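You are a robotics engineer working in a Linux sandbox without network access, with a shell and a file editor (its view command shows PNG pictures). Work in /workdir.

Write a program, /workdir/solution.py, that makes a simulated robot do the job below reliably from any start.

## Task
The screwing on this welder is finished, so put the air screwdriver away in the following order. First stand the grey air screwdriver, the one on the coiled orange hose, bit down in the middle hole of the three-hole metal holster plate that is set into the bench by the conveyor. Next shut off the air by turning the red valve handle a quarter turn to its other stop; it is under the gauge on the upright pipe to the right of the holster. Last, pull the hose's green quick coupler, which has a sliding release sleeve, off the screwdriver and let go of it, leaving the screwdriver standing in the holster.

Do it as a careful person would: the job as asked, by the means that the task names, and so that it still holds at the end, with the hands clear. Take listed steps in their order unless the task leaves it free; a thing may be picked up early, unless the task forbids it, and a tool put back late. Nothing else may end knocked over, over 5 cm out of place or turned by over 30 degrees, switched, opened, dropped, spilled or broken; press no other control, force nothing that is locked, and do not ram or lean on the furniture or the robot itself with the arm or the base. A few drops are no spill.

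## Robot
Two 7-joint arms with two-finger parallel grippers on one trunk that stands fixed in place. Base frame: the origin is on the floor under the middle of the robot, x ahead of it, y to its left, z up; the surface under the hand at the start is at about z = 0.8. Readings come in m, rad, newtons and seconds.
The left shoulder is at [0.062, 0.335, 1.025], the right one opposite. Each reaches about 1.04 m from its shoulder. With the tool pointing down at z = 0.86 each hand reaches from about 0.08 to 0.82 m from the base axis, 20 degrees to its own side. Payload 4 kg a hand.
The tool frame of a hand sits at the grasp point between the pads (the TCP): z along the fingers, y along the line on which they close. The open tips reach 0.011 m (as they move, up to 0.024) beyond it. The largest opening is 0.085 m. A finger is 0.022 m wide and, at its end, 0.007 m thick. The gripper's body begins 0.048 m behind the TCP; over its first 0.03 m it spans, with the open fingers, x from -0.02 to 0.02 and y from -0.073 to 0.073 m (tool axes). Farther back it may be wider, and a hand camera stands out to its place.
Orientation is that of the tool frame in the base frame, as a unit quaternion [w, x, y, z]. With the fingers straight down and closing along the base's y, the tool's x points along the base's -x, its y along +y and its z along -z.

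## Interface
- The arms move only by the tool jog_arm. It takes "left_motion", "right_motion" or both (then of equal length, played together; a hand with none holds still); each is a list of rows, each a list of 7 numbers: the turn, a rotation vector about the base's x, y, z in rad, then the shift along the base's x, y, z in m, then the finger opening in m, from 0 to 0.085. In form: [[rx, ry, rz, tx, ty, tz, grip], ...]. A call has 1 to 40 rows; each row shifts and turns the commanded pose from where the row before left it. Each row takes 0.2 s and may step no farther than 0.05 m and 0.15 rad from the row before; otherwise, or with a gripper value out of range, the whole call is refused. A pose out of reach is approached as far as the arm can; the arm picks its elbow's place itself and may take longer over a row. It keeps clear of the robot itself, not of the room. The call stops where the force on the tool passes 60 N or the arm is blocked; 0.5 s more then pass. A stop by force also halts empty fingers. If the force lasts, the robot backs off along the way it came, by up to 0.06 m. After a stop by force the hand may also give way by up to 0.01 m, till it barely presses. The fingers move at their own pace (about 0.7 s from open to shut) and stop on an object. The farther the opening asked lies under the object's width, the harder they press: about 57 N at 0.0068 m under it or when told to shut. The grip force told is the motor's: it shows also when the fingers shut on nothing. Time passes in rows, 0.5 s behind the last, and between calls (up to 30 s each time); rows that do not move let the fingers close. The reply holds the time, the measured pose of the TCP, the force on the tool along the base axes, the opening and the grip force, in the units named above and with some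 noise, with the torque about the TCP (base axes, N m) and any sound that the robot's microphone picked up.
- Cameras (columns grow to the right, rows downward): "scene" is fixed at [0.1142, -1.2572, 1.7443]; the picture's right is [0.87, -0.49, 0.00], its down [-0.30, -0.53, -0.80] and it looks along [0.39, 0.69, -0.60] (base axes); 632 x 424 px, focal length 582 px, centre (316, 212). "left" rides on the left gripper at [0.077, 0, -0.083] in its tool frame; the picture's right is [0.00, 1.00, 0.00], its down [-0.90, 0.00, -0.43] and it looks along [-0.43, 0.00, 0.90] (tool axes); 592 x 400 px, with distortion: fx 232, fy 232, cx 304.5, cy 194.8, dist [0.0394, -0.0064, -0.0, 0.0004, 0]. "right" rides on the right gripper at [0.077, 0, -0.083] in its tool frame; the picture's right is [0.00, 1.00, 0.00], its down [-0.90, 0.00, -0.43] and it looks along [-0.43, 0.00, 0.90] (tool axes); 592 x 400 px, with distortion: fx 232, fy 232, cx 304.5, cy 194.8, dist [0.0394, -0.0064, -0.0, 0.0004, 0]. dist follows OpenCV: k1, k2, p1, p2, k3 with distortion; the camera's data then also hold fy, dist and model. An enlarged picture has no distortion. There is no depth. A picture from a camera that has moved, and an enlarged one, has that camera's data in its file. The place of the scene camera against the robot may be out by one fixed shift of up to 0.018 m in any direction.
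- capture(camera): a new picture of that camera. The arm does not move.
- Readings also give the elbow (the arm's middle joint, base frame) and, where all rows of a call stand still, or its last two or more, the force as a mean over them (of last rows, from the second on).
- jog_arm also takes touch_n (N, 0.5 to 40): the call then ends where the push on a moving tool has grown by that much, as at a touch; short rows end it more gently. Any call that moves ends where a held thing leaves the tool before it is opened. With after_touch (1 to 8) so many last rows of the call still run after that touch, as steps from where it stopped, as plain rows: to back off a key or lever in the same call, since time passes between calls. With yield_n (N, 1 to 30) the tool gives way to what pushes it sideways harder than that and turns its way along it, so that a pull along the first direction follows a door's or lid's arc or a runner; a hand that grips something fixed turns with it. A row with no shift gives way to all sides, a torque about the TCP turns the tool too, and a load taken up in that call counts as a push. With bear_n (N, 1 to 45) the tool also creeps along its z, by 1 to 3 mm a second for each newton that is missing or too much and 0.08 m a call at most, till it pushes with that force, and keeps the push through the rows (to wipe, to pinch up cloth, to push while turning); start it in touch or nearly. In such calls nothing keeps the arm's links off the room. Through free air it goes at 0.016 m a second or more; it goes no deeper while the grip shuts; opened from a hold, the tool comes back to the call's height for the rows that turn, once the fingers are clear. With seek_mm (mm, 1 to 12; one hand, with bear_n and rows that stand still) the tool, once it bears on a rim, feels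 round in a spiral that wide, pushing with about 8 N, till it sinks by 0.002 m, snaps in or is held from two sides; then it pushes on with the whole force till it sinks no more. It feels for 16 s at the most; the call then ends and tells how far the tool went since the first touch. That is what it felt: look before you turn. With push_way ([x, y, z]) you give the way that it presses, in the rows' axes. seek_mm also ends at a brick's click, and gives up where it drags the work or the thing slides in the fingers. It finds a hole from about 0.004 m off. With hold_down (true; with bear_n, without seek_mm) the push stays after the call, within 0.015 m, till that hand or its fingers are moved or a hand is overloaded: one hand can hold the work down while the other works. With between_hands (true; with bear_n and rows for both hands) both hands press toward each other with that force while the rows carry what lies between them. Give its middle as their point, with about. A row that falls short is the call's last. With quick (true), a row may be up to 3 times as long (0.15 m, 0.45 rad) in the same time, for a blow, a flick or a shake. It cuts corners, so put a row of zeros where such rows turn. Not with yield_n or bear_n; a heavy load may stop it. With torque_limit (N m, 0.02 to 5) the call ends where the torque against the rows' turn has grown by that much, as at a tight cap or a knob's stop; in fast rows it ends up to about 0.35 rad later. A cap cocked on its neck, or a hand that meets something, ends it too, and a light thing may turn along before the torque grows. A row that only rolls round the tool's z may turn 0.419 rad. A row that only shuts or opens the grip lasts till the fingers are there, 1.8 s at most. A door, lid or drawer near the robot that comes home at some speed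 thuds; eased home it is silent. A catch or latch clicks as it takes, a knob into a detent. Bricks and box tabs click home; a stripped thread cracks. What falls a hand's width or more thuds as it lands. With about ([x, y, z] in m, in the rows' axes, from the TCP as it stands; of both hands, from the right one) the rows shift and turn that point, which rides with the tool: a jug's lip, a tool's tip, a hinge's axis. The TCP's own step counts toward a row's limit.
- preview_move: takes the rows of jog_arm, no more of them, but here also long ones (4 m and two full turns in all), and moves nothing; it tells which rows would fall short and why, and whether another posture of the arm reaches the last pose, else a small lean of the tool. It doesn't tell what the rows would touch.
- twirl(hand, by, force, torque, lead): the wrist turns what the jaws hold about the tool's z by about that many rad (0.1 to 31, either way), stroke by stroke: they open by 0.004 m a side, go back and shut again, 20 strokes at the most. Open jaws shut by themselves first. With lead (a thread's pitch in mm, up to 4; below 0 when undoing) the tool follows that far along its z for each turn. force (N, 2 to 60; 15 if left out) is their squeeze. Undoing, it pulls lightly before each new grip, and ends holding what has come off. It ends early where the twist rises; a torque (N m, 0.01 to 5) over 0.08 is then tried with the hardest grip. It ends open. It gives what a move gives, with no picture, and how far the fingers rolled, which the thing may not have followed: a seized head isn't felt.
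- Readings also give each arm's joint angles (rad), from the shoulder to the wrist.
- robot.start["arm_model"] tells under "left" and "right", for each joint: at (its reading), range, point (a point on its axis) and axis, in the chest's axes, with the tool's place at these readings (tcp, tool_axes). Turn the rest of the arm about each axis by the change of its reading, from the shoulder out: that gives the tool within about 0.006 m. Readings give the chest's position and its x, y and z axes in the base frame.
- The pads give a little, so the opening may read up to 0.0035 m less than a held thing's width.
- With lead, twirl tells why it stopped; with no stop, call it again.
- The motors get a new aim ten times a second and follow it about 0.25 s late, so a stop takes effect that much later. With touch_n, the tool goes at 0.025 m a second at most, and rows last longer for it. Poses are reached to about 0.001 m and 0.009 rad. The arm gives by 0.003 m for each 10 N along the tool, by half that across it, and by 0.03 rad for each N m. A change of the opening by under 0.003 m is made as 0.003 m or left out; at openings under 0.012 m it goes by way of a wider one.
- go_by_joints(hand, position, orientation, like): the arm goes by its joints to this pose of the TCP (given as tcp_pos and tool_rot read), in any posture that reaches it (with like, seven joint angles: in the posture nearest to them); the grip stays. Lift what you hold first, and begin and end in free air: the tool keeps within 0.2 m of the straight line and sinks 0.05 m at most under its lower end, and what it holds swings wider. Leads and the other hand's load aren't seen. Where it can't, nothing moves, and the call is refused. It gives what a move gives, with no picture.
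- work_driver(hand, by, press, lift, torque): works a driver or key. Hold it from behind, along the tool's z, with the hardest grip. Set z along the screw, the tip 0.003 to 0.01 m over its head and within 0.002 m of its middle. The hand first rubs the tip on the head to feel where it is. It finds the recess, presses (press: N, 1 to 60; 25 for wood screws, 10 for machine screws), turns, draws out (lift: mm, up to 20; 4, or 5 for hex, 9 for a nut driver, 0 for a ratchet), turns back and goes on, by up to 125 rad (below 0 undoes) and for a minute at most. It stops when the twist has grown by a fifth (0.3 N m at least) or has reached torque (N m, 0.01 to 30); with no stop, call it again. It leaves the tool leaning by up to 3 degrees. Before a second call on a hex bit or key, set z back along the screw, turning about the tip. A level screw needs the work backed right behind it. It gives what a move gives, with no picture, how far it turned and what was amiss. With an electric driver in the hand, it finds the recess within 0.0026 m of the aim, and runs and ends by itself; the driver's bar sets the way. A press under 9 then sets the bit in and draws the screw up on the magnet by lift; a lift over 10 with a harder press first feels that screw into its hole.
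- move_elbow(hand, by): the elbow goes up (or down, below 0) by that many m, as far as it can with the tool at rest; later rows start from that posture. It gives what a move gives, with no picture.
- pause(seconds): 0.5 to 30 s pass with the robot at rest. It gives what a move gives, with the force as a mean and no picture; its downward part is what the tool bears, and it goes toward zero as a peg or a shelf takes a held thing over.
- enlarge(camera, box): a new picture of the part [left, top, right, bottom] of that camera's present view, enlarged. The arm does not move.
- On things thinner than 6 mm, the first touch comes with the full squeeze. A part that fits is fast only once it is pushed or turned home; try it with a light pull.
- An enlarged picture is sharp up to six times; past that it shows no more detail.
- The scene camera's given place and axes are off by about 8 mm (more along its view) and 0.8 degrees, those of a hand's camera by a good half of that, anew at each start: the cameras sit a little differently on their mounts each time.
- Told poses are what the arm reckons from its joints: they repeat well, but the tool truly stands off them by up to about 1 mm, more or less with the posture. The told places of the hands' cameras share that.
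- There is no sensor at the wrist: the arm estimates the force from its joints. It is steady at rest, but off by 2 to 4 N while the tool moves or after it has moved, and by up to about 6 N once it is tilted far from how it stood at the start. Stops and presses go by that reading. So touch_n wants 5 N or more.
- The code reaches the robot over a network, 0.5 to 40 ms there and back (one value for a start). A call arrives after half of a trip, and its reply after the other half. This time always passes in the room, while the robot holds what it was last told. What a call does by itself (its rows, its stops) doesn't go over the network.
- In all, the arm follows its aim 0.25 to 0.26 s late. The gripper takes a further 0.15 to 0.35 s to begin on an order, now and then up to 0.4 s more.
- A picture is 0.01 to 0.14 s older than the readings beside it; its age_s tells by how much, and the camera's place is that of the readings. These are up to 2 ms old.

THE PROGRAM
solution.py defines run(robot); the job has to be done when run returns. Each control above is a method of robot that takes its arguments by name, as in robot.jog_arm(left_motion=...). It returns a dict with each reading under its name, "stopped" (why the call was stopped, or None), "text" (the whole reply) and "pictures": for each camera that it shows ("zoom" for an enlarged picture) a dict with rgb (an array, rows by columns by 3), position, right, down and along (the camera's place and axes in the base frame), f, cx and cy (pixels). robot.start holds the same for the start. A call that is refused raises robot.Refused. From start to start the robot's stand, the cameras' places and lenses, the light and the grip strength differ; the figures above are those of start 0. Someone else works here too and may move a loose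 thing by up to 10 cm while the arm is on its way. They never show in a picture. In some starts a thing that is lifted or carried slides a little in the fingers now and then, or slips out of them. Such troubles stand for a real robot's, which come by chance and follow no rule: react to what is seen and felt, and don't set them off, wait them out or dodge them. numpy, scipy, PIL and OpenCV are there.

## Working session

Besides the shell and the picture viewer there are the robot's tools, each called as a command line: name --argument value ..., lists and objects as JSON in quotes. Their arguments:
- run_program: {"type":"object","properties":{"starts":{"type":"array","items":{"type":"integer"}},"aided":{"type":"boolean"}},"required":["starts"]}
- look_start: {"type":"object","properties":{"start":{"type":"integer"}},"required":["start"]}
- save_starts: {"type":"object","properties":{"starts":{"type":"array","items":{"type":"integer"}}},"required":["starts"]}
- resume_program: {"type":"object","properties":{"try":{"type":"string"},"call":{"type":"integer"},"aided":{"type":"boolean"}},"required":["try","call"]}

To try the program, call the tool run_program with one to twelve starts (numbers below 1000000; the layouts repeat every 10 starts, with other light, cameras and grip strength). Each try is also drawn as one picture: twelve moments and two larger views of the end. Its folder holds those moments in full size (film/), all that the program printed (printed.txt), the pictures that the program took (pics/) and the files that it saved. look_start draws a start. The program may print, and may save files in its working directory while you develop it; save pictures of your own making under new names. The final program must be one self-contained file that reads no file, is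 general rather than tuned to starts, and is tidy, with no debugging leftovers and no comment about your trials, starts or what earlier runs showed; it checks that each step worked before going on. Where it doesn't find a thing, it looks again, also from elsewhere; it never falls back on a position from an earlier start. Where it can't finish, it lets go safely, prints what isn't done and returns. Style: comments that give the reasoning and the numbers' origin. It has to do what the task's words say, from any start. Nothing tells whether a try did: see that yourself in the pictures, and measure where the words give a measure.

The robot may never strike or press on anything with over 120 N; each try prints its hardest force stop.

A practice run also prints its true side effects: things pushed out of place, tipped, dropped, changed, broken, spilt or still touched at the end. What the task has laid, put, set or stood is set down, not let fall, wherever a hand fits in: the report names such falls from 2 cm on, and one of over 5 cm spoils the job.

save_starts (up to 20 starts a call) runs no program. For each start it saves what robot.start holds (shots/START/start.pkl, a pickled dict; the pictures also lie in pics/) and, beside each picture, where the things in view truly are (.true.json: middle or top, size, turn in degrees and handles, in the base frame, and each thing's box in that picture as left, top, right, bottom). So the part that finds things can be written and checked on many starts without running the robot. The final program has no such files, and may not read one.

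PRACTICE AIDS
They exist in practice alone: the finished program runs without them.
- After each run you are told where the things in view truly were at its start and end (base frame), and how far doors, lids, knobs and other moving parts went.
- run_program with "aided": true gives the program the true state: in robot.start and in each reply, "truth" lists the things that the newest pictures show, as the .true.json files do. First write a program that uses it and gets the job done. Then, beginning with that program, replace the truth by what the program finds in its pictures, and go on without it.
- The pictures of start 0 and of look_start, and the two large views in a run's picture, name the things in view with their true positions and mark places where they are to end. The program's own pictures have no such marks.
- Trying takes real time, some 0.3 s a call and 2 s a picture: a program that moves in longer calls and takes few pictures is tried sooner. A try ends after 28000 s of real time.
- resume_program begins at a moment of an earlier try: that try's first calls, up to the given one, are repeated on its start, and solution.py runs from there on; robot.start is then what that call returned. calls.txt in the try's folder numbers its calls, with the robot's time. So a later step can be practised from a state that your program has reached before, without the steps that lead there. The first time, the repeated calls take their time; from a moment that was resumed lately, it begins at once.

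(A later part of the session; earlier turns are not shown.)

View /tmp/m0.png

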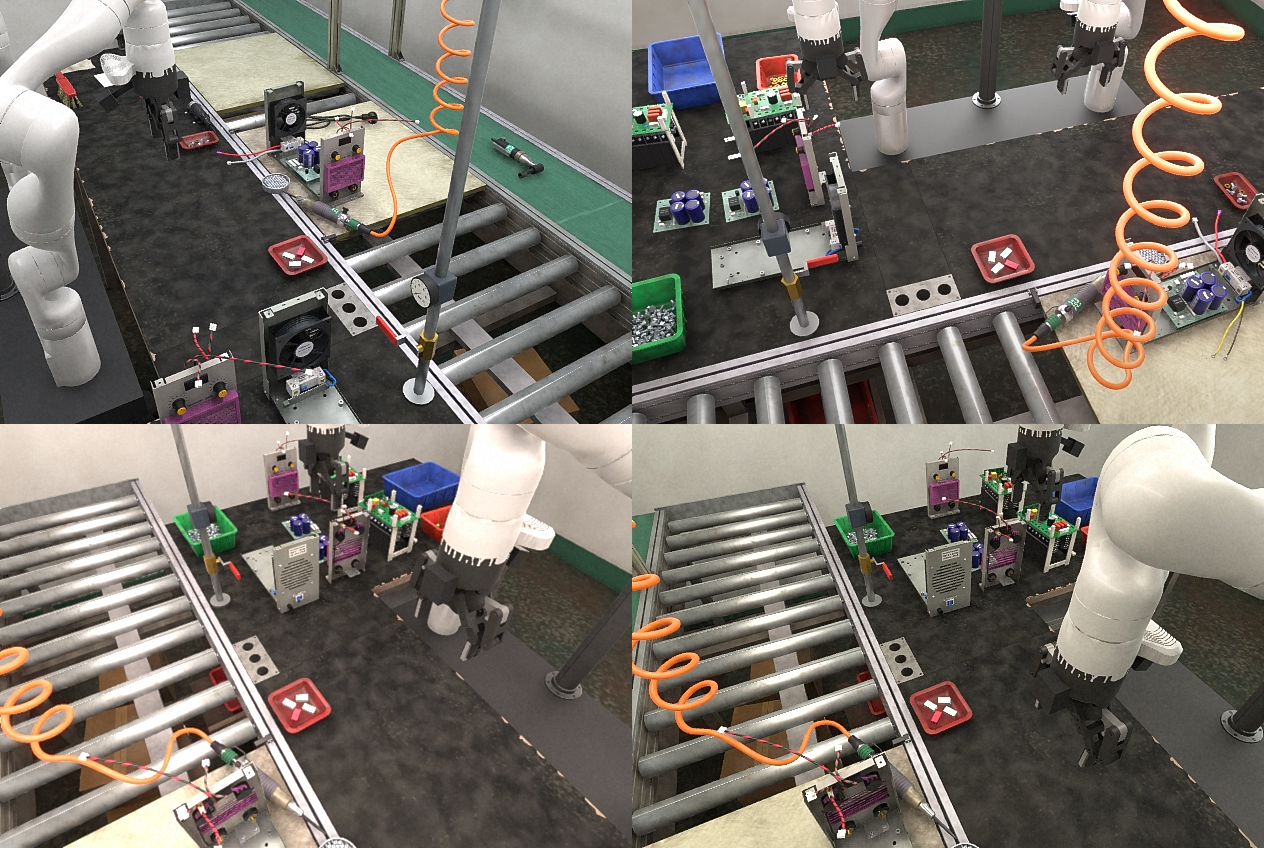

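View /tmp/m1.png

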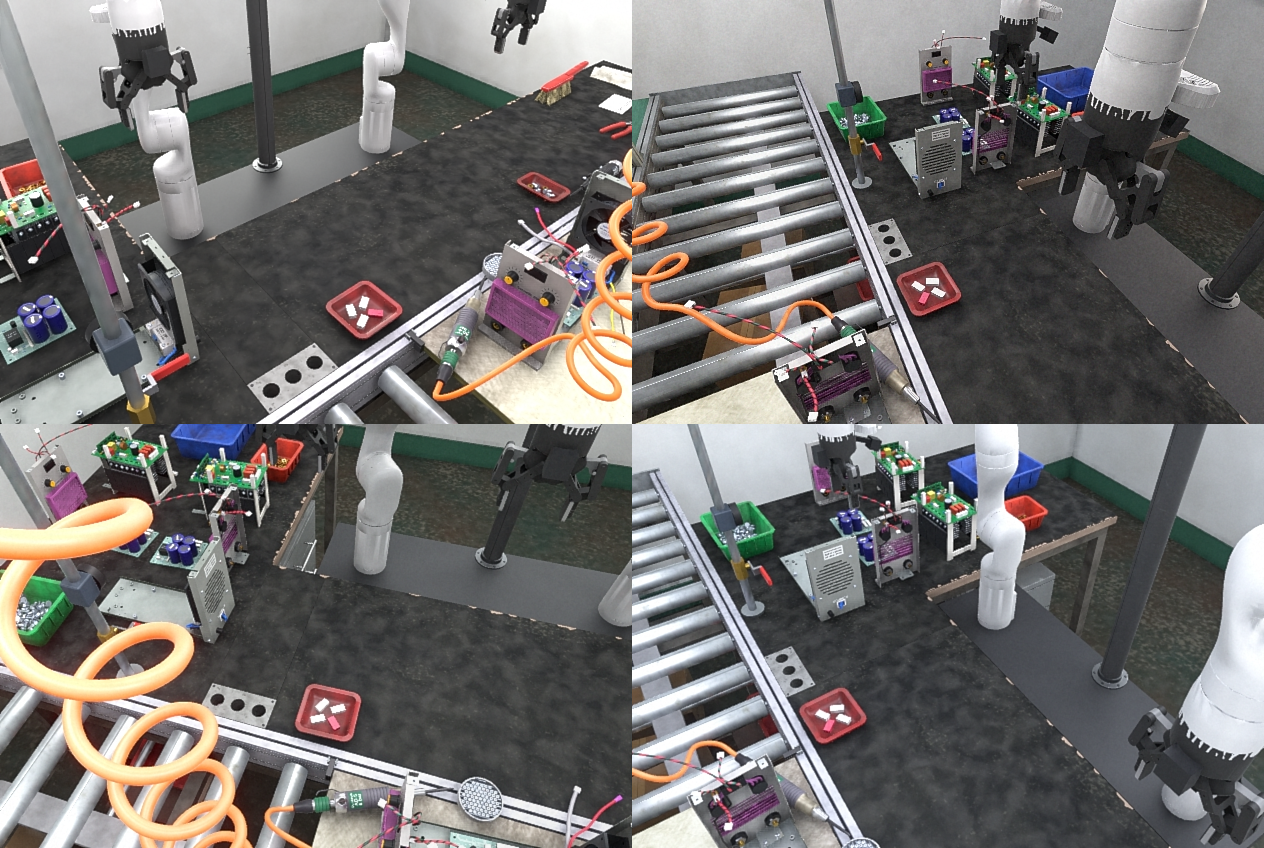

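View /tmp/m2.png

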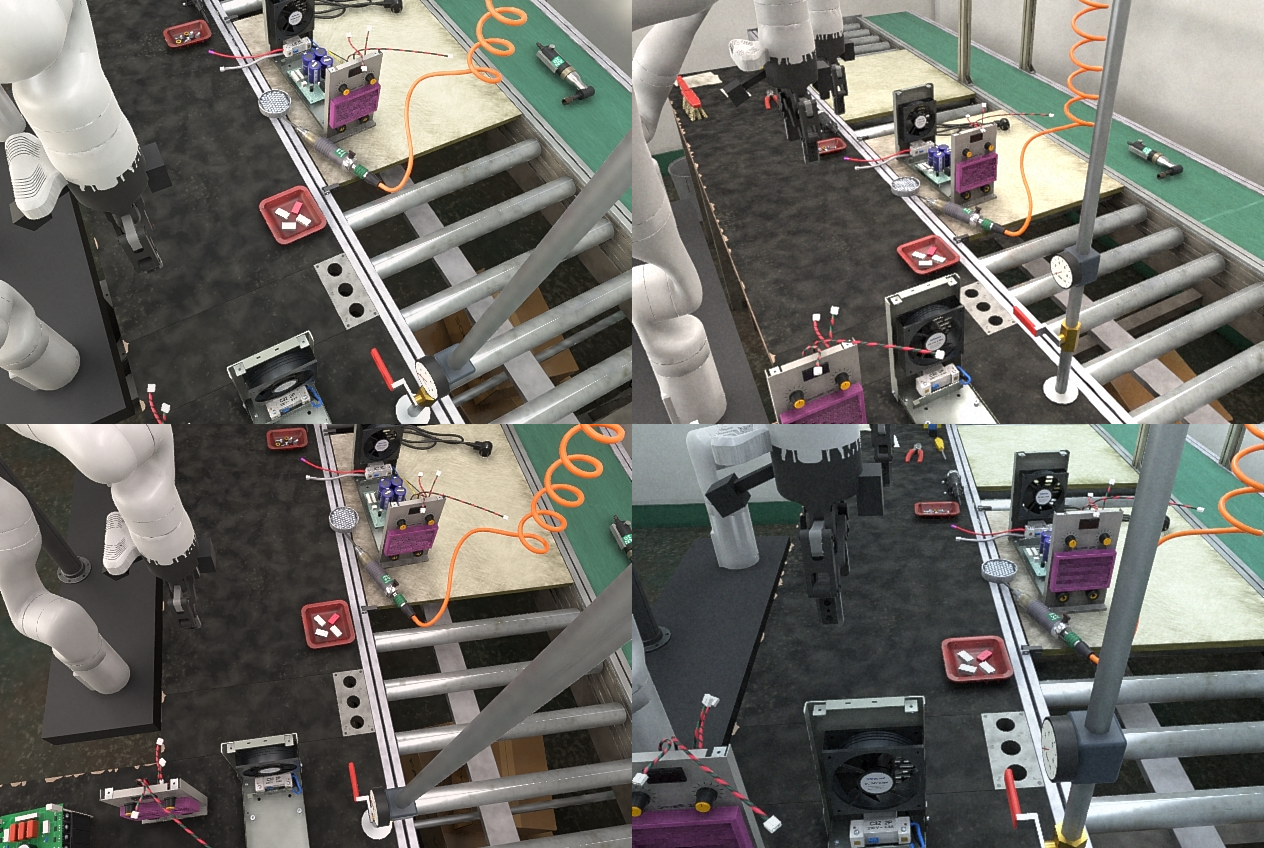

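```bash
cd /workdir; python3 -c "
import pickle,json
T={}
for s in [0,3,6,10,13,16]:
    for c in ['scene','right','left']:
        for t in json.load(open(f'shots/{s}/pics/000_{c}.true.json'))['things']:
            t.pop('box',None)
            T[t['name']]=t
for k,t in sorted(T.items()):
    if 'wire' in k: continue
    print(t)
print()
T={}
for s in [1,4,7,9,11,14,17,19]:
    for c in ['scene','right','left']:
        for t in json.load(open(f'shots/{s}/pics/000_{c}.true.json'))['things']:
            t.pop('box',None)
            T[t['name']]=t
for k,t in sorted(T.items()):
    if 'wire' in k: continue
    print(t)
for s in range(20):
    d=pickle.load(open(f'shots/{s}/start.pkl','rb'))
    p=d['pictures']['right']
    print(s,d['right_joint angles'],d['left_joint angles'],d['right_tool_rot'],p['f'],p['cx'],p['cy'],p['rgb'].shape,p.get('dist'),d['pictures']['scene']['f'],d['chest position'])
"

```

```text
{'name': 'air screwdriver', 'centre': [0.74, -0.181, 0.819], 'size': [0.036, 0.045, 0.202], 'yaw': 23.0, 'tilt': 90, 'foot_top_z': [0.795, 0.842]}
{'name': 'bare chassis', 'centre': [0.428, -0.76, 0.91], 'size': [0.332, 0.126, 0.221], 'yaw': -90.0, 'tilt': 0, 'foot_top_z': [0.8, 1.021]}
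{'name': 'bare chassis breaker toggle', 'centre': [0.435, -0.601, 0.838], 'handles': [[0.436, -0.599, 0.838]], 'moves': 'turns', 'axis': [0.0, 0.0, 1.0], 'pivot': [0.43, -0.612, 0.838], 'now': -25.0, 'shut_open': [-25.0, 25.0]}
{'name': 'bare chassis fan rotor', 'centre': [0.434, -0.626, 0.923], 'moves': 'turns', 'axis': [0.0, -1.0, 0.0], 'pivot': [0.434, -0.626, 0.923], 'now': -0.0, 'shut_open': [0.0, 360.0]}
{'name': 'brass nut', 'centre': [0.54, 0.33, 0.807], 'size': [0.013, 0.015, 0.006], 'yaw': -80.0, 'tilt': 0, 'foot_top_z': [0.804, 0.81]}
{'name': 'connector housing', 'centre': [0.578, -0.32, 0.808], 'size': [0.028, 0.014, 0.009], 'yaw': -25.0, 'tilt': 0, 'foot_top_z': [0.804, 0.813]}
{'name': 'current knob', 'centre': [0.787, -0.146, 0.96], 'handles': [[0.788, -0.149, 0.96]], 'moves': 'turns', 'axis': [-0.07, 1.0, 0.0], 'pivot': [0.787, -0.134, 0.96], 'now': 0.0, 'shut_open': [-135.0, 135.0]}
{'name': 'driver bit', 'centre': [0.694, -0.064, 0.818], 'moves': 'slides', 'axis': [0.4, -0.92, 0.0], 'now': 0.0, 'shut_open': [0.0, 0.003]}
{'name': 'driver holster', 'top': [0.62, -0.495, 0.755], 'size': [0.031, 0.031], 'yaw': -90.0}
{'name': 'first spare panel arc force knob', 'centre': [0.264, -0.682, 0.96], 'handles': [[0.264, -0.685, 0.96]], 'moves': 'turns', 'axis': [0.0, 1.0, 0.0], 'pivot': [0.264, -0.67, 0.96], 'now': 0.0, 'shut_open': [-135.0, 135.0]}
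{'name': 'first spare panel current knob', 'centre': [0.197, -0.682, 0.96], 'handles': [[0.197, -0.685, 0.96]], 'moves': 'turns', 'axis': [0.0, 1.0, 0.0], 'pivot': [0.197, -0.67, 0.96], 'now': 0.0, 'shut_open': [-135.0, 135.0]}
{'name': 'front panel', 'centre': [0.23, -0.662, 0.905], 'size': [0.052, 0.13, 0.211], 'yaw': -90.0, 'tilt': 0, 'foot_top_z': [0.8, 1.011]}
{'name': 'green quick coupler', 'centre': [0.787, -0.28, 0.818], 'size': [0.024, 0.023, 0.065], 'yaw': 23.0, 'tilt': 90, 'foot_top_z': [0.803, 0.832]}
{'name': 'hex bolt', 'centre': [0.545, 0.345, 0.808], 'size': [0.013, 0.011, 0.021], 'yaw': -109.0, 'tilt': 101, 'foot_top_z': [0.801, 0.816]}
{'name': 'red air valve', 'centre': [0.586, -0.703, 0.94], 'handles': [[0.581, -0.68, 0.94]], 'moves': 'turns', 'axis': [-1.0, 0.0, 0.0], 'pivot': [0.599, -0.75, 0.94], 'now': 90.0, 'shut_open': [0.0, 90.0]}
{'name': 'red bolt tray', 'centre': [0.569, 0.338, 0.811], 'size': [0.068, 0.105, 0.022], 'yaw': -91.0, 'tilt': 0, 'foot_top_z': [0.8, 0.822]}
{'name': 'spare black air screwdriver', 'centre': [0.634, 0.476, 0.821], 'size': [0.036, 0.036, 0.243], 'yaw': 0.0, 'tilt': 90, 'foot_top_z': [0.798, 0.843]}

{'name': 'air screwdriver', 'centre': [0.74, -0.081, 0.819], 'size': [0.036, 0.045, 0.202], 'yaw': 23.0, 'tilt': 90, 'foot_top_z': [0.795, 0.842]}
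{'name': 'bare chassis', 'centre': [0.428, -0.66, 0.91], 'size': [0.332, 0.126, 0.221], 'yaw': -90.0, 'tilt': 0, 'foot_top_z': [0.8, 1.021]}
{'name': 'bare chassis breaker toggle', 'centre': [0.435, -0.501, 0.838], 'handles': [[0.436, -0.499, 0.838]], 'moves': 'turns', 'axis': [0.0, 0.0, 1.0], 'pivot': [0.43, -0.512, 0.838], 'now': -25.0, 'shut_open': [-25.0, 25.0]}
{'name': 'bare chassis fan rotor', 'centre': [0.434, -0.526, 0.923], 'moves': 'turns', 'axis': [0.0, -1.0, 0.0], 'pivot': [0.434, -0.526, 0.923], 'now': -0.0, 'shut_open': [0.0, 360.0]}
{'name': 'brass nut', 'centre': [0.54, 0.43, 0.807], 'size': [0.013, 0.015, 0.006], 'yaw': -80.0, 'tilt': 0, 'foot_top_z': [0.804, 0.81]}
{'name': 'capacitor board', 'centre': [0.23, -0.73, 0.825], 'size': [0.126, 0.106, 0.051], 'yaw': -87.0, 'tilt': 0, 'foot_top_z': [0.8, 0.851]}
{'name': 'current knob', 'centre': [0.787, -0.046, 0.96], 'handles': [[0.788, -0.049, 0.96]], 'moves': 'turns', 'axis': [-0.07, 1.0, 0.0], 'pivot': [0.787, -0.034, 0.96], 'now': 0.0, 'shut_open': [-135.0, 135.0]}
{'name': 'driver holster', 'top': [0.62, -0.395, 0.755], 'size': [0.031, 0.031], 'yaw': -90.0}
{'name': 'first spare panel arc force knob', 'centre': [0.264, -0.582, 0.96], 'handles': [[0.264, -0.584, 0.96]], 'moves': 'turns', 'axis': [0.0, 1.0, 0.0], 'pivot': [0.264, -0.57, 0.96], 'now': 0.0, 'shut_open': [-135.0, 135.0]}
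{'name': 'first spare panel current knob', 'centre': [0.197, -0.582, 0.96], 'handles': [[0.197, -0.585, 0.96]], 'moves': 'turns', 'axis': [0.0, 1.0, 0.0], 'pivot': [0.197, -0.57, 0.96], 'now': 0.0, 'shut_open': [-135.0, 135.0]}
{'name': 'front panel', 'centre': [0.23, -0.562, 0.905], 'size': [0.052, 0.13, 0.211], 'yaw': -90.0, 'tilt': 0, 'foot_top_z': [0.8, 1.011]}
{'name': 'gauge needle', 'centre': [0.587, -0.644, 1.079], 'moves': 'turns', 'axis': [-1.0, 0.0, 0.0], 'pivot': [0.588, -0.65, 1.085], 'now': 162.0, 'shut_open': [0.0, 163.0]}
{'name': 'green quick coupler', 'centre': [0.787, -0.18, 0.818], 'size': [0.024, 0.023, 0.065], 'yaw': 23.0, 'tilt': 90, 'foot_top_z': [0.803, 0.832]}
{'name': 'hex bolt', 'centre': [0.545, 0.445, 0.808], 'size': [0.013, 0.011, 0.021], 'yaw': -109.0, 'tilt': 101, 'foot_top_z': [0.801, 0.816]}
{'name': 'red air valve', 'centre': [0.586, -0.603, 0.94], 'handles': [[0.581, -0.58, 0.94]], 'moves': 'turns', 'axis': [-1.0, 0.0, 0.0], 'pivot': [0.599, -0.65, 0.94], 'now': 90.0, 'shut_open': [0.0, 90.0]}
0 [1.782, -0.518, 0.911, 1.421, 0.449, 2.016, 2.405] [0.391, 0.086, 0.733, 1.47, -0.058, 1.609, -2.805] [0.0, 0.0, 1.0, 0.0] 232.0 304.5 194.8 (400, 592, 3) [ 0.0394 -0.0064 -0.      0.0004  0.    ] 582.5 [-0.0002, -0.0, 1.0247]
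1 [0.162, 0.134, 0.791, 1.347, -0.096, 1.698, -2.529] [0.661, 0.538, -0.066, 0.785, 0.035, 1.82, 2.433] [0.0, 0.0, 1.0, 0.0] 232.0 304.5 194.8 (400, 592, 3) [ 0.0394 -0.0064 -0.      0.0004  0.    ] 582.5 [0.0001, -0.0, 1.0249]
2 [0.056, 0.133, 0.623, 1.347, -0.079, 1.686, -2.587] [0.777, 0.689, 0.08, 0.412, -0.058, 2.042, 2.4] [0.001, 0.0, 1.0, 0.0] 232.0 304.5 194.8 (400, 592, 3) [ 0.0394 -0.0064 -0.      0.0004  0.    ] 377.9 [0.0, 0.0001, 1.0247]
3 [-0.293, -0.028, 0.019, 1.405, 0.0, 1.763, -2.827] [0.572, 0.78, -0.155, 0.457, 0.117, 1.909, 2.494] [0.001, -0.001, 1.0, 0.0] 232.0 304.5 194.8 (400, 592, 3) [ 0.0394 -0.0064 -0.      0.0004  0.    ] 388.8 [-0.0, -0.0001, 1.0249]
4 [-0.335, -0.052, 0.051, 1.388, 0.002, 1.806, -2.756] [0.389, 0.086, 0.731, 1.461, -0.058, 1.616, -2.805] [0.0, 0.0, 1.0, 0.0] 232.0 304.5 194.8 (400, 592, 3) [ 0.0394 -0.0064 -0.      0.0004  0.    ] 535.7 [-0.0001, -0.0, 1.0247]
5 [-1.028, -0.099, -0.492, 1.618, -0.047, 1.613, -2.606] [0.679, 0.63, -0.131, 0.503, 0.086, 2.012, 2.393] [-0.001, 0.0, 1.0, 0.001] 232.0 304.5 194.8 (400, 592, 3) [ 0.0394 -0.0064 -0.      0.0004  0.    ] 380.5 [-0.0002, -0.0002, 1.0247]
6 [-0.944, -0.086, -0.415, 1.471, -0.037, 1.751, -2.618] [0.864, 0.513, 0.0, 0.578, 0.0, 2.051, 2.278] [0.0, -0.001, 1.0, 0.001] 232.0 304.5 194.8 (400, 592, 3) [ 0.0394 -0.0064 -0.      0.0004  0.    ] 474.7 [0.0002, 0.0001, 1.0249]
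7 [0.028, 0.117, 0.599, 1.436, -0.068, 1.607, -2.578] [0.333, 0.106, 0.702, 1.258, -0.072, 1.803, -2.791] [0.0, 0.0, 1.0, 0.001] 232.0 304.5 194.8 (400, 592, 3) [ 0.0394 -0.0064 -0.      0.0004  0.    ] 538.9 [-0.0, -0.0001, 1.0249]
8 [-0.278, -0.031, 0.073, 1.335, 0.002, 1.84, -2.791] [0.445, 0.087, 0.791, 1.553, -0.061, 1.527, -2.796] [0.0, 0.0, 1.0, 0.0] 232.0 304.5 194.8 (400, 592, 3) [ 0.0394 -0.0064 -0.      0.0004  0.    ] 515.9 [-0.0, -0.0, 1.0248]
9 [1.478, -0.358, 0.932, 1.422, 0.307, 1.922, 2.672] [0.745, 0.639, -0.024, 0.583, 0.014, 1.92, 2.382] [0.001, 0.0, 1.0, -0.001] 232.0 304.5 194.8 (400, 592, 3) [ 0.0394 -0.0064 -0.      0.0004  0.    ] 582.5 [0.0001, -0.0, 1.025]
10 [-2.084, -0.278, -1.361, 1.463, -0.274, 1.73, -2.454] [0.813, 0.141, 1.265, 1.477, -0.134, 1.621, -2.7] [0.001, -0.001, 1.0, -0.001] 232.0 304.5 194.8 (400, 592, 3) [ 0.0394 -0.0064 -0.      0.0004  0.    ] 466.4 [0.0, -0.0001, 1.0248]
11 [0.148, 0.161, 0.684, 1.405, -0.101, 1.609, -2.62] [0.852, 0.677, 0.136, 0.646, -0.087, 1.822, 2.372] [0.001, 0.002, 1.0, 0.0] 232.0 304.5 194.8 (400, 592, 3) [ 0.0394 -0.0064 -0.      0.0004  0.    ] 551.3 [-0.0001, 0.0001, 1.0247]
12 [-0.021, 0.014, 0.182, 1.504, -0.002, 1.621, -2.937] [0.241, 0.084, 0.572, 1.375, -0.051, 1.693, -2.82] [0.001, -0.001, 1.0, 0.0] 232.0 304.5 194.8 (400, 592, 3) [ 0.0394 -0.0064 -0.      0.0004  0.    ] 511.4 [0.0, -0.0001, 1.0247]
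13 [-0.028, 0.269, 0.695, 1.36, -0.171, 1.574, -2.438] [0.576, 0.784, -0.157, 0.45, 0.117, 1.911, 2.494] [0.0, 0.0, 1.0, 0.0] 232.0 304.5 194.8 (400, 592, 3) [ 0.0394 -0.0064 -0.      0.0004  0.    ] 563.5 [-0.0, -0.0001, 1.0249]
14 [-0.365, -0.04, -0.012, 1.4, -0.002, 1.782, -2.787] [1.838, -0.686, 1.218, 1.559, 0.658, 1.799, 2.602] [0.0, 0.0, 1.0, 0.0] 232.0 304.5 194.8 (400, 592, 3) [ 0.0394 -0.0064 -0.      0.0004  0.    ] 558.0 [-0.0, 0.0, 1.0248]
15 [-1.086, -0.178, -0.784, 1.41, -0.129, 1.857, -2.866] [1.838, -0.686, 1.22, 1.559, 0.658, 1.799, 2.604] [-0.001, -0.001, 1.0, -0.001] 232.0 304.5 194.8 (400, 592, 3) [ 0.0394 -0.0064 -0.      0.0004  0.    ] 533.0 [0.0, 0.0002, 1.0247]
16 [0.325, 0.183, 0.902, 1.478, -0.145, 1.548, -2.567] [0.742, 0.641, -0.103, 0.719, 0.065, 1.784, 2.332] [0.001, -0.001, 1.0, 0.0] 232.0 304.5 194.8 (400, 592, 3) [ 0.0394 -0.0064 -0.      0.0004  0.    ] 582.5 [-0.0001, 0.0001, 1.0247]
17 [-1.796, -0.18, -1.089, 1.529, -0.161, 1.693, -2.449] [0.642, 0.571, -0.133, 0.634, 0.075, 1.939, 2.416] [0.0, 0.0, 1.0, 0.0] 232.0 304.5 194.8 (400, 592, 3) [ 0.0394 -0.0064 -0.      0.0004  0.    ] 582.5 [-0.0002, -0.0001, 1.0249]
18 [-0.403, -0.056, 0.002, 1.381, 0.0, 1.817, -2.737] [0.654, 0.606, -0.136, 0.525, 0.086, 2.014, 2.41] [0.0, 0.0, 1.0, 0.0] 232.0 304.5 194.8 (400, 592, 3) [ 0.0394 -0.0064 -0.      0.0004  0.    ] 440.1 [0.0001, 0.0, 1.0247]
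19 [-0.637, -0.056, -0.227, 1.445, -0.012, 1.749, -2.733] [0.681, 0.614, -0.044, 0.476, 0.031, 2.051, 2.436] [0.0, 0.001, 1.0, 0.0] 232.0 304.5 194.8 (400, 592, 3) [ 0.0394 -0.0064 -0.      0.0004  0.    ] 553.6 [-0.0, 0.0, 1.025]
```

```bash
mkdir -p /workdir/dev; cd /workdir; cat > dev/base.py <<'EOF'
import numpy as np, cv2, pickle
from scipy.spatial.transform import Rotation as Rot
np.set_printoptions(precision=4, suppress=True, linewidth=160)

def unit(v):
    v = np.asarray(v, float); return v / np.linalg.norm(v)
def q2m(q):
    return Rot.from_quat([q[1], q[2], q[3], q[0]]).as_matrix()
def m2q(R):
    x, y, z, w = Rot.from_matrix(R).as_quat(); return [float(w), float(x), float(y), float(z)]
def frame(z, y):
    z = unit(z); y = np.asarray(y, float); y = unit(y - z * (y @ z))
    return np.column_stack([np.cross(y, z), y, z])
def rot(axis, deg):
    return Rot.from_rotvec(unit(axis) * np.radians(deg)).as_matrix()
DOWN = frame([0, 0, -1], [0, 1, 0])

class Bot:
    def __init__(s, robot):
        s.r = robot; s.last = robot.start; s.n = 0
        s.grip = {h: min(0.085, s.last[h + '_grip_width']) for h in ('left', 'right')}
    def pose(s, h):
        return np.array(s.last[h + '_tcp_pos']), q2m(s.last[h + '_tool_rot'])
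    def show(s, h, tag=''):
        L = s.last
        print(tag, h, 't', L['time'], 'p', L[h + '_tcp_pos'], 'q', L[h + '_tool_rot'], 'F', L[h + '_contact_force'], 'T', L[h + '_wrist_torque'],
              'w', L[h + '_grip_width'], L[h + '_finger_force'], 'j', L[h + '_joint angles'], 'el', L[h+'_elbow'], 'stop', L['stopped'])
        extra = [l for l in L['text'].split('\n') if not l.startswith(('time', 'left_', 'right_', 'chest'))]
        if extra: print('   ', extra)
    def jog(s, h, rows, **kw):
        s.last = s.r.jog_arm(**{h + '_motion': [[float(v) for v in r] for r in rows]}, **kw)
        s.grip[h] = rows[-1][6]
        return s.last
    def rows(s, h, p, R=None, grip=None, step=0.04, turn=0.12):
        p0, R0 = s.pose(h)
        d = np.asarray(p) - p0
        w = np.zeros(3) if R is None else Rot.from_matrix(R @ R0.T).as_rotvec()
        n = max(1, int(np.ceil(max(np.linalg.norm(d) / step, np.linalg.norm(w) / turn))))
        g = s.grip[h] if grip is None else grip
        return [[*(w / n), *(d / n), g]] * n
    def move(s, h, p, R=None, grip=None, step=0.04, turn=0.12, tag='move', **kw):
        rows = s.rows(h, p, R, grip, step, turn)
        for i in range(0, len(rows), 40):
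            s.jog(h, rows[i:i + 40], **kw)
            if s.last['stopped']: break
        s.show(h, tag)
        return s.last
    def set_grip(s, h, g):
        s.jog(h, [[0, 0, 0, 0, 0, 0, g]] * 2); s.show(h, 'grip')
    def snap(s, cam, name, box=None):
        r = s.r.capture(camera=cam) if box is None else s.r.enlarge(camera=cam, box=[int(b) for b in box])
        pic = r['pictures'].get('zoom' if box is not None else cam)
        pickle.dump({**pic, 'truth': r.get('truth')}, open(name + '.pkl', 'wb'))
        return pic

def project(pic, P):
    d = np.atleast_2d(P) - pic['position']
    z = d @ pic['along']; x = d @ pic['right'] / z; y = d @ pic['down'] / z
    if pic.get('dist') is not None:
        k1, k2, p1, p2, k3 = pic['dist']; r2 = x * x + y * y
        g = 1 + k1 * r2 + k2 * r2 ** 2 + k3 * r2 ** 3
        x, y = x * g + 2 * p1 * x * y + p2 * (r2 + 2 * x * x), y * g + p1 * (r2 + 2 * y * y) + 2 * p2 * x * y
    return np.column_stack([pic['cx'] + pic['f'] * x, pic['cy'] + pic.get('fy', pic['f']) * y])
def box_at(pic, P, hw, hh=None):
    u, v = project(pic, P)[0]; hh = hh or hw * 0.675
    H, W = pic['rgb'].shape[:2]
    return [max(0, u - hw), max(0, v - hh), min(W, u + hw), min(H, v + hh)]
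EOF
cat dev/base.py > solution.py; cat >> solution.py <<'EOF'

def run(robot):
    b = Bot(robot)
    h = 'right'
    print(robot.start.keys())
    b.move(h, [0.45, -0.25, 1.2], DOWN)
    print(b.last.keys(), b.last['pictures'].keys())
    b.move(h, [0.68, -0.2, 1.08], DOWN)
    p = b.snap(h, 'a1')
    b.snap(h, 'a1z', box_at(p, [0.75, -0.19, 0.82], 120))
    b.move(h, [0.66, -0.24, 0.93], rot([0,0,1],23) @ DOWN)
    p = b.snap(h, 'a2')
    b.snap(h, 'a2z', box_at(p, [0.75, -0.19, 0.82], 160))
    b.snap(h, 'a2z2', box_at(p, [0.78, -0.27, 0.82], 70))
    b.snap(h, 'a2z3', box_at(p, [0.70, -0.08, 0.82], 70))
    b.move(h, [0.62, -0.45, 0.95], DOWN)
    p = b.snap(h, 'a3')
    b.snap(h, 'a3z', box_at(p, [0.62, -0.495, 0.80], 100))
    b.move(h, [0.60, -0.5, 1.05], rot([0,0,1],-90) @ DOWN)
    b.move(h, [0.58, -0.55, 1.05], rot([1,0,0],-30) @ rot([0,0,1],-90) @ DOWN)
    p = b.snap(h, 'a4')
    b.snap(h, 'a4z', box_at(p, [0.59, -0.72, 0.96], 100))
    p = b.snap('scene', 'a5')
    b.snap('scene', 'a5z', box_at(p, [0.75, -0.19, 0.82], 70))
    b.snap('scene', 'a5z2', box_at(p, [0.59, -0.72, 0.96], 100))
EOF
```

```text
(no output)
```

run_program --starts '[0]' --aided true

```text
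start 0: the program ran to its end; ended at 13 s after 19 calls; force stops 0; side effects: none; picture: runs/002_start0/film.png
truly, at the start (base frame, m): air screwdriver middle [0.74, -0.181, 0.819], turned 23.0 degrees; red air valve middle [0.586, -0.703, 0.94], turned to 90.0 degrees (shut 0.0, open 90.0); green quick coupler middle [0.787, -0.28, 0.818], turned 23.0 degrees; first spare panel lamp wire connector middle [0.26, -0.588, 1.009], turned -117.0 degrees; first spare panel arc force wire connector middle [0.277, -0.635, 1.054], turned -136.0 degrees; first spare panel lamp twisted wires middle [0.257, -0.622, 1.002]; hex bolt middle [0.545, 0.345, 0.808], turned -109.0 degrees; brass nut middle [0.54, 0.33, 0.807], turned -80.0 degrees; first spare panel arc force twisted wires middle [0.265, -0.65, 1.018]; brass nut middle [0.569, 0.353, 0.807], turned 172.0 degrees; hex bolt middle [0.56, 0.325, 0.808], turned -74.0 degrees; red bolt tray middle [0.569, 0.338, 0.811], turned -91.0 degrees; hex bolt middle [0.58, 0.346, 0.808], turned 155.0 degrees; hex bolt middle [0.595, 0.335, 0.808], turned 149.0 degrees; first spare panel current twisted wires middle [0.231, -0.666, 1.015]; spare black air screwdriver middle [0.634, 0.476, 0.821], turned 0.0 degrees
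truly, at the end (base frame, m): air screwdriver middle [0.74, -0.181, 0.819], turned 23.0 degrees; red air valve middle [0.586, -0.703, 0.94], turned to 90.0 degrees (shut 0.0, open 90.0); green quick coupler middle [0.787, -0.28, 0.818], turned 23.0 degrees; gauge needle middle [0.587, -0.744, 1.079], turned to 162.0 degrees (shut 0.0, open 163.0); bare chassis fan rotor middle [0.434, -0.626, 0.923], turned to -0.0 degrees (shut 0.0, open 360.0); bare chassis breaker toggle middle [0.435, -0.601, 0.838], turned to -25.0 degrees (shut -25.0, open 25.0); bare chassis middle [0.428, -0.76, 0.91], turned -90.0 degrees; first spare panel arc force wire connector middle [0.277, -0.635, 1.054], turned -136.0 degrees; first spare panel meter wire connector middle [0.367, -0.787, 1.06], turned 164.0 degrees; first spare panel lamp wire connector middle [0.26, -0.588, 1.009], turned -117.0 degrees; first spare panel meter twisted wires middle [0.29, -0.71, 1.044]; first spare panel arc force twisted wires middle [0.265, -0.65, 1.018]; connector housing middle [0.578, -0.32, 0.808], turned -25.0 degrees; first spare panel lamp twisted wires middle [0.257, -0.622, 1.002]; connector housing middle [0.612, -0.32, 0.808], turned -60.0 degrees; red connector tray middle [0.595, -0.302, 0.811], turned -88.0 degrees
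truly, parts that move: red air valve turns from 0 (shut) to 90 (open) degrees: 90 at the start, 90 to 90 on the way, 90 at the end; current knob turns from -135 (shut) to 135 (open) degrees: 0 at the start, 0 to 0 on the way, 0 at the end; arc force knob turns from -135 (shut) to 135 (open) degrees: 0 at the start, 0 to 0 on the way, 0 at the end; driver direction switch turns from 0 (shut) to 90 (open) degrees: 0 at the start, 0 to 0 on the way, 0 at the end; right pallet stop turns from 0 (shut) to 175 (open) degrees: -0 at the start, -0 to -0 on the way, -0 at the end; coupler sleeve slides from 0 (shut) to 4 (open) mm: -0 at the start, -0 to -0 on the way, -0 at the end; driver bit slides from 0 (shut) to 3 (open) mm: 0 at the start, 0 to 0 on the way, 0 at the end; bare chassis fan rotor turns from 0 (shut) to 360 (open) degrees: -0 at the start, -0 to -0 on the way, -0 at the end
_width', 'right_finger_force', 'right_joint angles', 'right_elbow', 'chest position', 'chest axes', 'truth', 'pictures', 'arm_model'])
move right t 1.5 p [0.4499, -0.25, 1.1996] q [-0.001, 0.001, 1.0, 0.0] F [-1.2, -1.4, 1.3] T [0.12, -0.42, 0.03] w 0.0852 0.1 j [2.503, -0.527, 1.569, 1.14, 0.569, 1.944, 2.433] el [0.2321, -0.443, 1.392] stop None
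    ["right joints allow a turn about the tool's z of: [5.934, -0.698]"]
dict_keys(['stopped', 'text', 'time', 'left_tcp_pos', 'left_tool_rot', 'left_contact_force', 'left_wrist_torque', 'left_grip_width', 'left_finger_force', 'left_joint angles', 'left_elbow', 'right_tcp_pos', 'right_tool_rot', 'right_contact_force', 'right_wrist_torque', 'right_grip_width', 'right_finger_force', 'right_joint angles', 'right_elbow', "right joints allow a turn about the tool's z of", 'chest position', 'chest axes', 'truth', 'pictures']) dict_keys([])
move right t 4.6 p [0.6537, -0.2063, 1.0925] q [0.004, -0.002, 1.0, 0.0] F [1.3, 0.3, -0.6] T [0.06, 0.17, -0.05] w 0.0852 0.1 j [3.06, -1.023, 1.529, 0.534, 1.307, 2.051, 2.618] el [0.415, -0.3471, 1.25] stop None
    ['right hand out of reach, approached as far as the arm can: row 7 (row 7: joint 1, 6 at its end (1 is at the shoulder); short by 0.029 m and 0.0 rad)', "right joints allow a turn about the tool's z of: [5.585, -0.349]"]
move right t 6.2 p [0.6611, -0.24, 0.9299] q [-0.002, -0.198, 0.98, 0.001] F [2.7, 0.8, -0.3] T [-0.2, 0.32, 0.11] w 0.0852 0.0 j [2.808, -1.222, 1.555, 1.037, 1.272, 1.761, 2.806] el [0.4351, -0.448, 1.1751] stop None
    ["right joints allow a turn about the tool's z of: [6.283, -0.175]"]
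move right t 7.9 p [0.6192, -0.4503, 0.9503] q [0.002, -0.002, 1.0, 0.003] F [0.4, 1.5, 0.0] T [-0.17, 0.0, 0.04] w 0.0852 0.1 j [2.368, -1.175, 1.511, 1.189, 1.216, 1.761, 2.683] el [0.344, -0.5908, 1.193] stop None
    ["right joints allow a turn about the tool's z of: [6.283, -0.349]"]
move right t 11.2 p [0.5998, -0.5001, 1.05] q [-0.002, 0.71, 0.704, -0.001] F [2.4, -0.1, -1.2] T [0.07, 0.35, -0.12] w 0.0852 0.0 j [2.34, -0.963, 1.66, 0.962, 1.012, 1.845, 1.351] el [0.3069, -0.567, 1.2699] stop None
    ["right joints allow a turn about the tool's z of: [4.887, -1.745]"]
move right t 12.7 p [0.58, -0.5502, 1.0496] q [0.183, 0.682, 0.684, -0.183] F [1.4, 0.0, -1.0] T [-0.11, 0.23, -0.18] w 0.0852 0.0 j [2.395, -0.845, 1.827, 1.272, 1.293, 1.794, 1.199] el [0.2972, -0.531, 1.3091] stop None
    ["right joints allow a turn about the tool's z of: [4.538, -1.745]"]
```

```bash
cd /workdir; ls -R runs/002_start0; cat runs/002_start0/calls.txt; cat runs/002_start0/pics/*zoom*.json | head -c 1500
```

```text
runs/002_start0:
a1.pkl
a1z.pkl
a2.pkl
a2z.pkl
a2z2.pkl
a2z3.pkl
a3.pkl
a3z.pkl
a4.pkl
a4z.pkl
a5.pkl
a5z.pkl
a5z2.pkl
calls.txt
film
film.png
pics
printed.txt
solution.py

runs/002_start0/film:
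00_0s.png
01_0s.png
02_6s.png
03_6s.png
04_6s.png
05_11s.png
06_11s.png
07_13s.png
08_13s.png
09_13s.png
10_13s.png
11_13s.png

runs/002_start0/pics:
000_left.json
000_left.png
000_right.json
000_right.png
000_scene.json
000_scene.png
003_right.json
003_right.png
004_zoom.json
004_zoom.png
007_right.json
007_right.png
008_zoom.json
008_zoom.png
009_zoom.json
009_zoom.png
010_zoom.json
010_zoom.png
012_right.json
012_right.png
013_zoom.json
013_zoom.png
017_right.json
017_right.png
018_zoom.json
018_zoom.png
019_scene.json
019_scene.png
020_zoom.json
020_zoom.png
021_zoom.json
021_zoom.png
1 1.5 s jog_arm
2 4.6 s jog_arm
3 4.6 s capture
4 4.6 s enlarge
5 6.2 s jog_arm
6 6.2 s capture
7 6.2 s enlarge
8 6.2 s enlarge
9 6.2 s enlarge
10 7.9 s jog_arm
11 7.9 s capture
12 7.9 s enlarge
13 11.2 s jog_arm
14 12.7 s jog_arm
15 12.7 s capture
16 12.7 s enlarge
17 12.7 s capture
18 12.8 s enlarge
19 12.8 s enlarge
{"position": [0.5752, -0.2069, 1.1751], "right": [-0.0045, 1.0, -0.0], "down": [0.8999, 0.0041, 0.4362], "along": [0.4362, 0.002, -0.8998], "f": 574.1, "cx": 275.6, "cy": 196.5, "age_s": 0.043}{"position": [0.5896, -0.27, 1.0133], "right": [-0.3888, 0.9213, 0.0023], "down": [0.8338, 0.3508, 0.4265], "along": [0.3921, 0.1677, -0.9045], "f": 436.1, "cx": 279.1, "cy": 65.2, "age_s": 0.026}{"position": [0.5896, -0.27, 1.0133], "right": [-0.3887, 0.9213, 0.0023], "down": [0.8338, 0.3507, 0.4264], "along": [0.392, 0.1676, -0.9045], "f": 982.2, "cx": 590.6, "cy": -96.9, "age_s": 0.036}{"position": [0.5896, -0.27, 1.0133], "right": [-0.3886, 0.9214, 0.0023], "down": [0.8339, 0.3506, 0.4264], "along": [0.392, 0.1676, -0.9046], "f": 992.5, "cx": -221.2, "cy": -101.0, "age_s": 0.046}{"position": [0.541, -0.451, 1.0334], "right": [-0.0019, 1.0, 0.0059], "down": [0.9015, -0.0009, 0.4329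], "along": [0.4329, 0.0061, -0.9014], "f": 690.2, "cx": 422.7, "cy": 285.5, "age_s": 0.039}{"position": [0.5787, -0.4424, 1.0831], "right": [1.0, 0.001, -0.0026], "down": [0.0027, -0.5666, 0.824], "along": [-0.0006, -0.824, -0.5666], "f": 690.2, "cx": 271.4, "cy": 73.7, "age_s": 0.015}{"position": [0.1142, -1.2572, 1.7443], "right": [0.8714, -0.4906, 0.0], "down": [-0.2962, -0.5262, -0.7971], "along": [0.391, 0.6946, -0.6038], "f": 2599.6, "cx": 266.9, "cy": 236.5, "age_s": 0.024}{"position": [0.1142, -1.2572, 1.7443], "right": [0.8714, -0.4906, 0.0], "down": [-0.2962, -0.5262, -0.7971], "along": [0.391, 0
```

View /workdir/runs/002_start0/film.png

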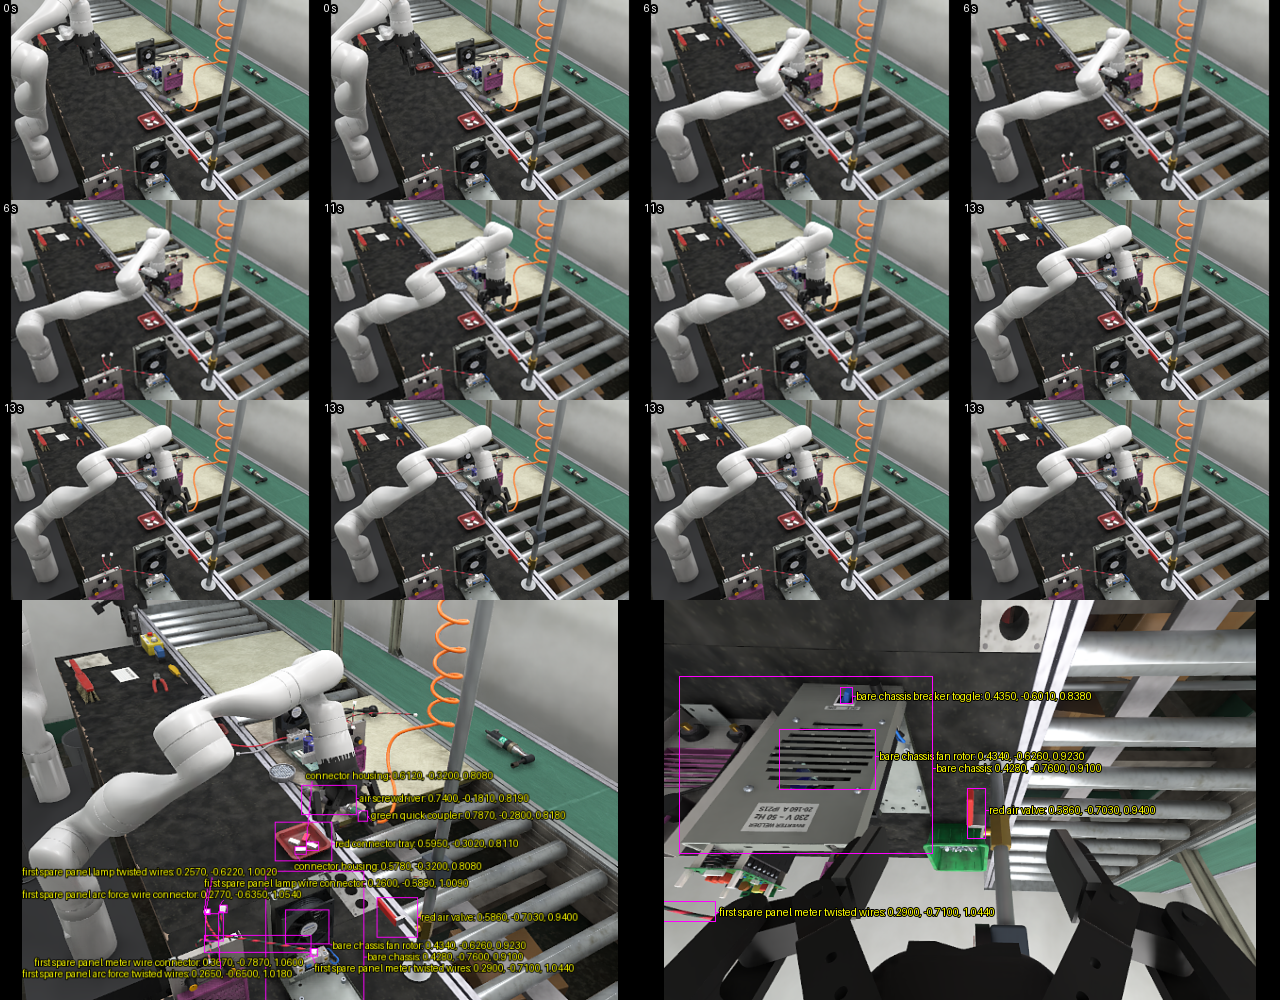

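```bash
cd /workdir; cat > dev/mont.py <<'EOF'
import sys
from PIL import Image
out=sys.argv[1]; cols=int(sys.argv[2]); fs=sys.argv[3:]
ims=[Image.open(f).convert('RGB') for f in fs]
w=max(i.width for i in ims); h=max(i.height for i in ims)
rows=(len(ims)+cols-1)//cols
M=Image.new('RGB',(w*cols,h*rows))
for k,i in enumerate(ims): M.paste(i,(w*(k%cols),h*(k//cols)))
M.save(out)
EOF
P=runs/002_start0/pics; python3 dev/mont.py /tmp/a.png 2 $P/003_right.png $P/004_zoom.png $P/007_right.png $P/008_zoom.png $P/009_zoom.png $P/010_zoom.png;  python3 dev/mont.py /tmp/b.png 2 $P/012_right.png $P/013_zoom.png $P/017_right.png $P/018_zoom.png $P/020_zoom.png $P/021_zoom.png
```

```text
(no output)
```

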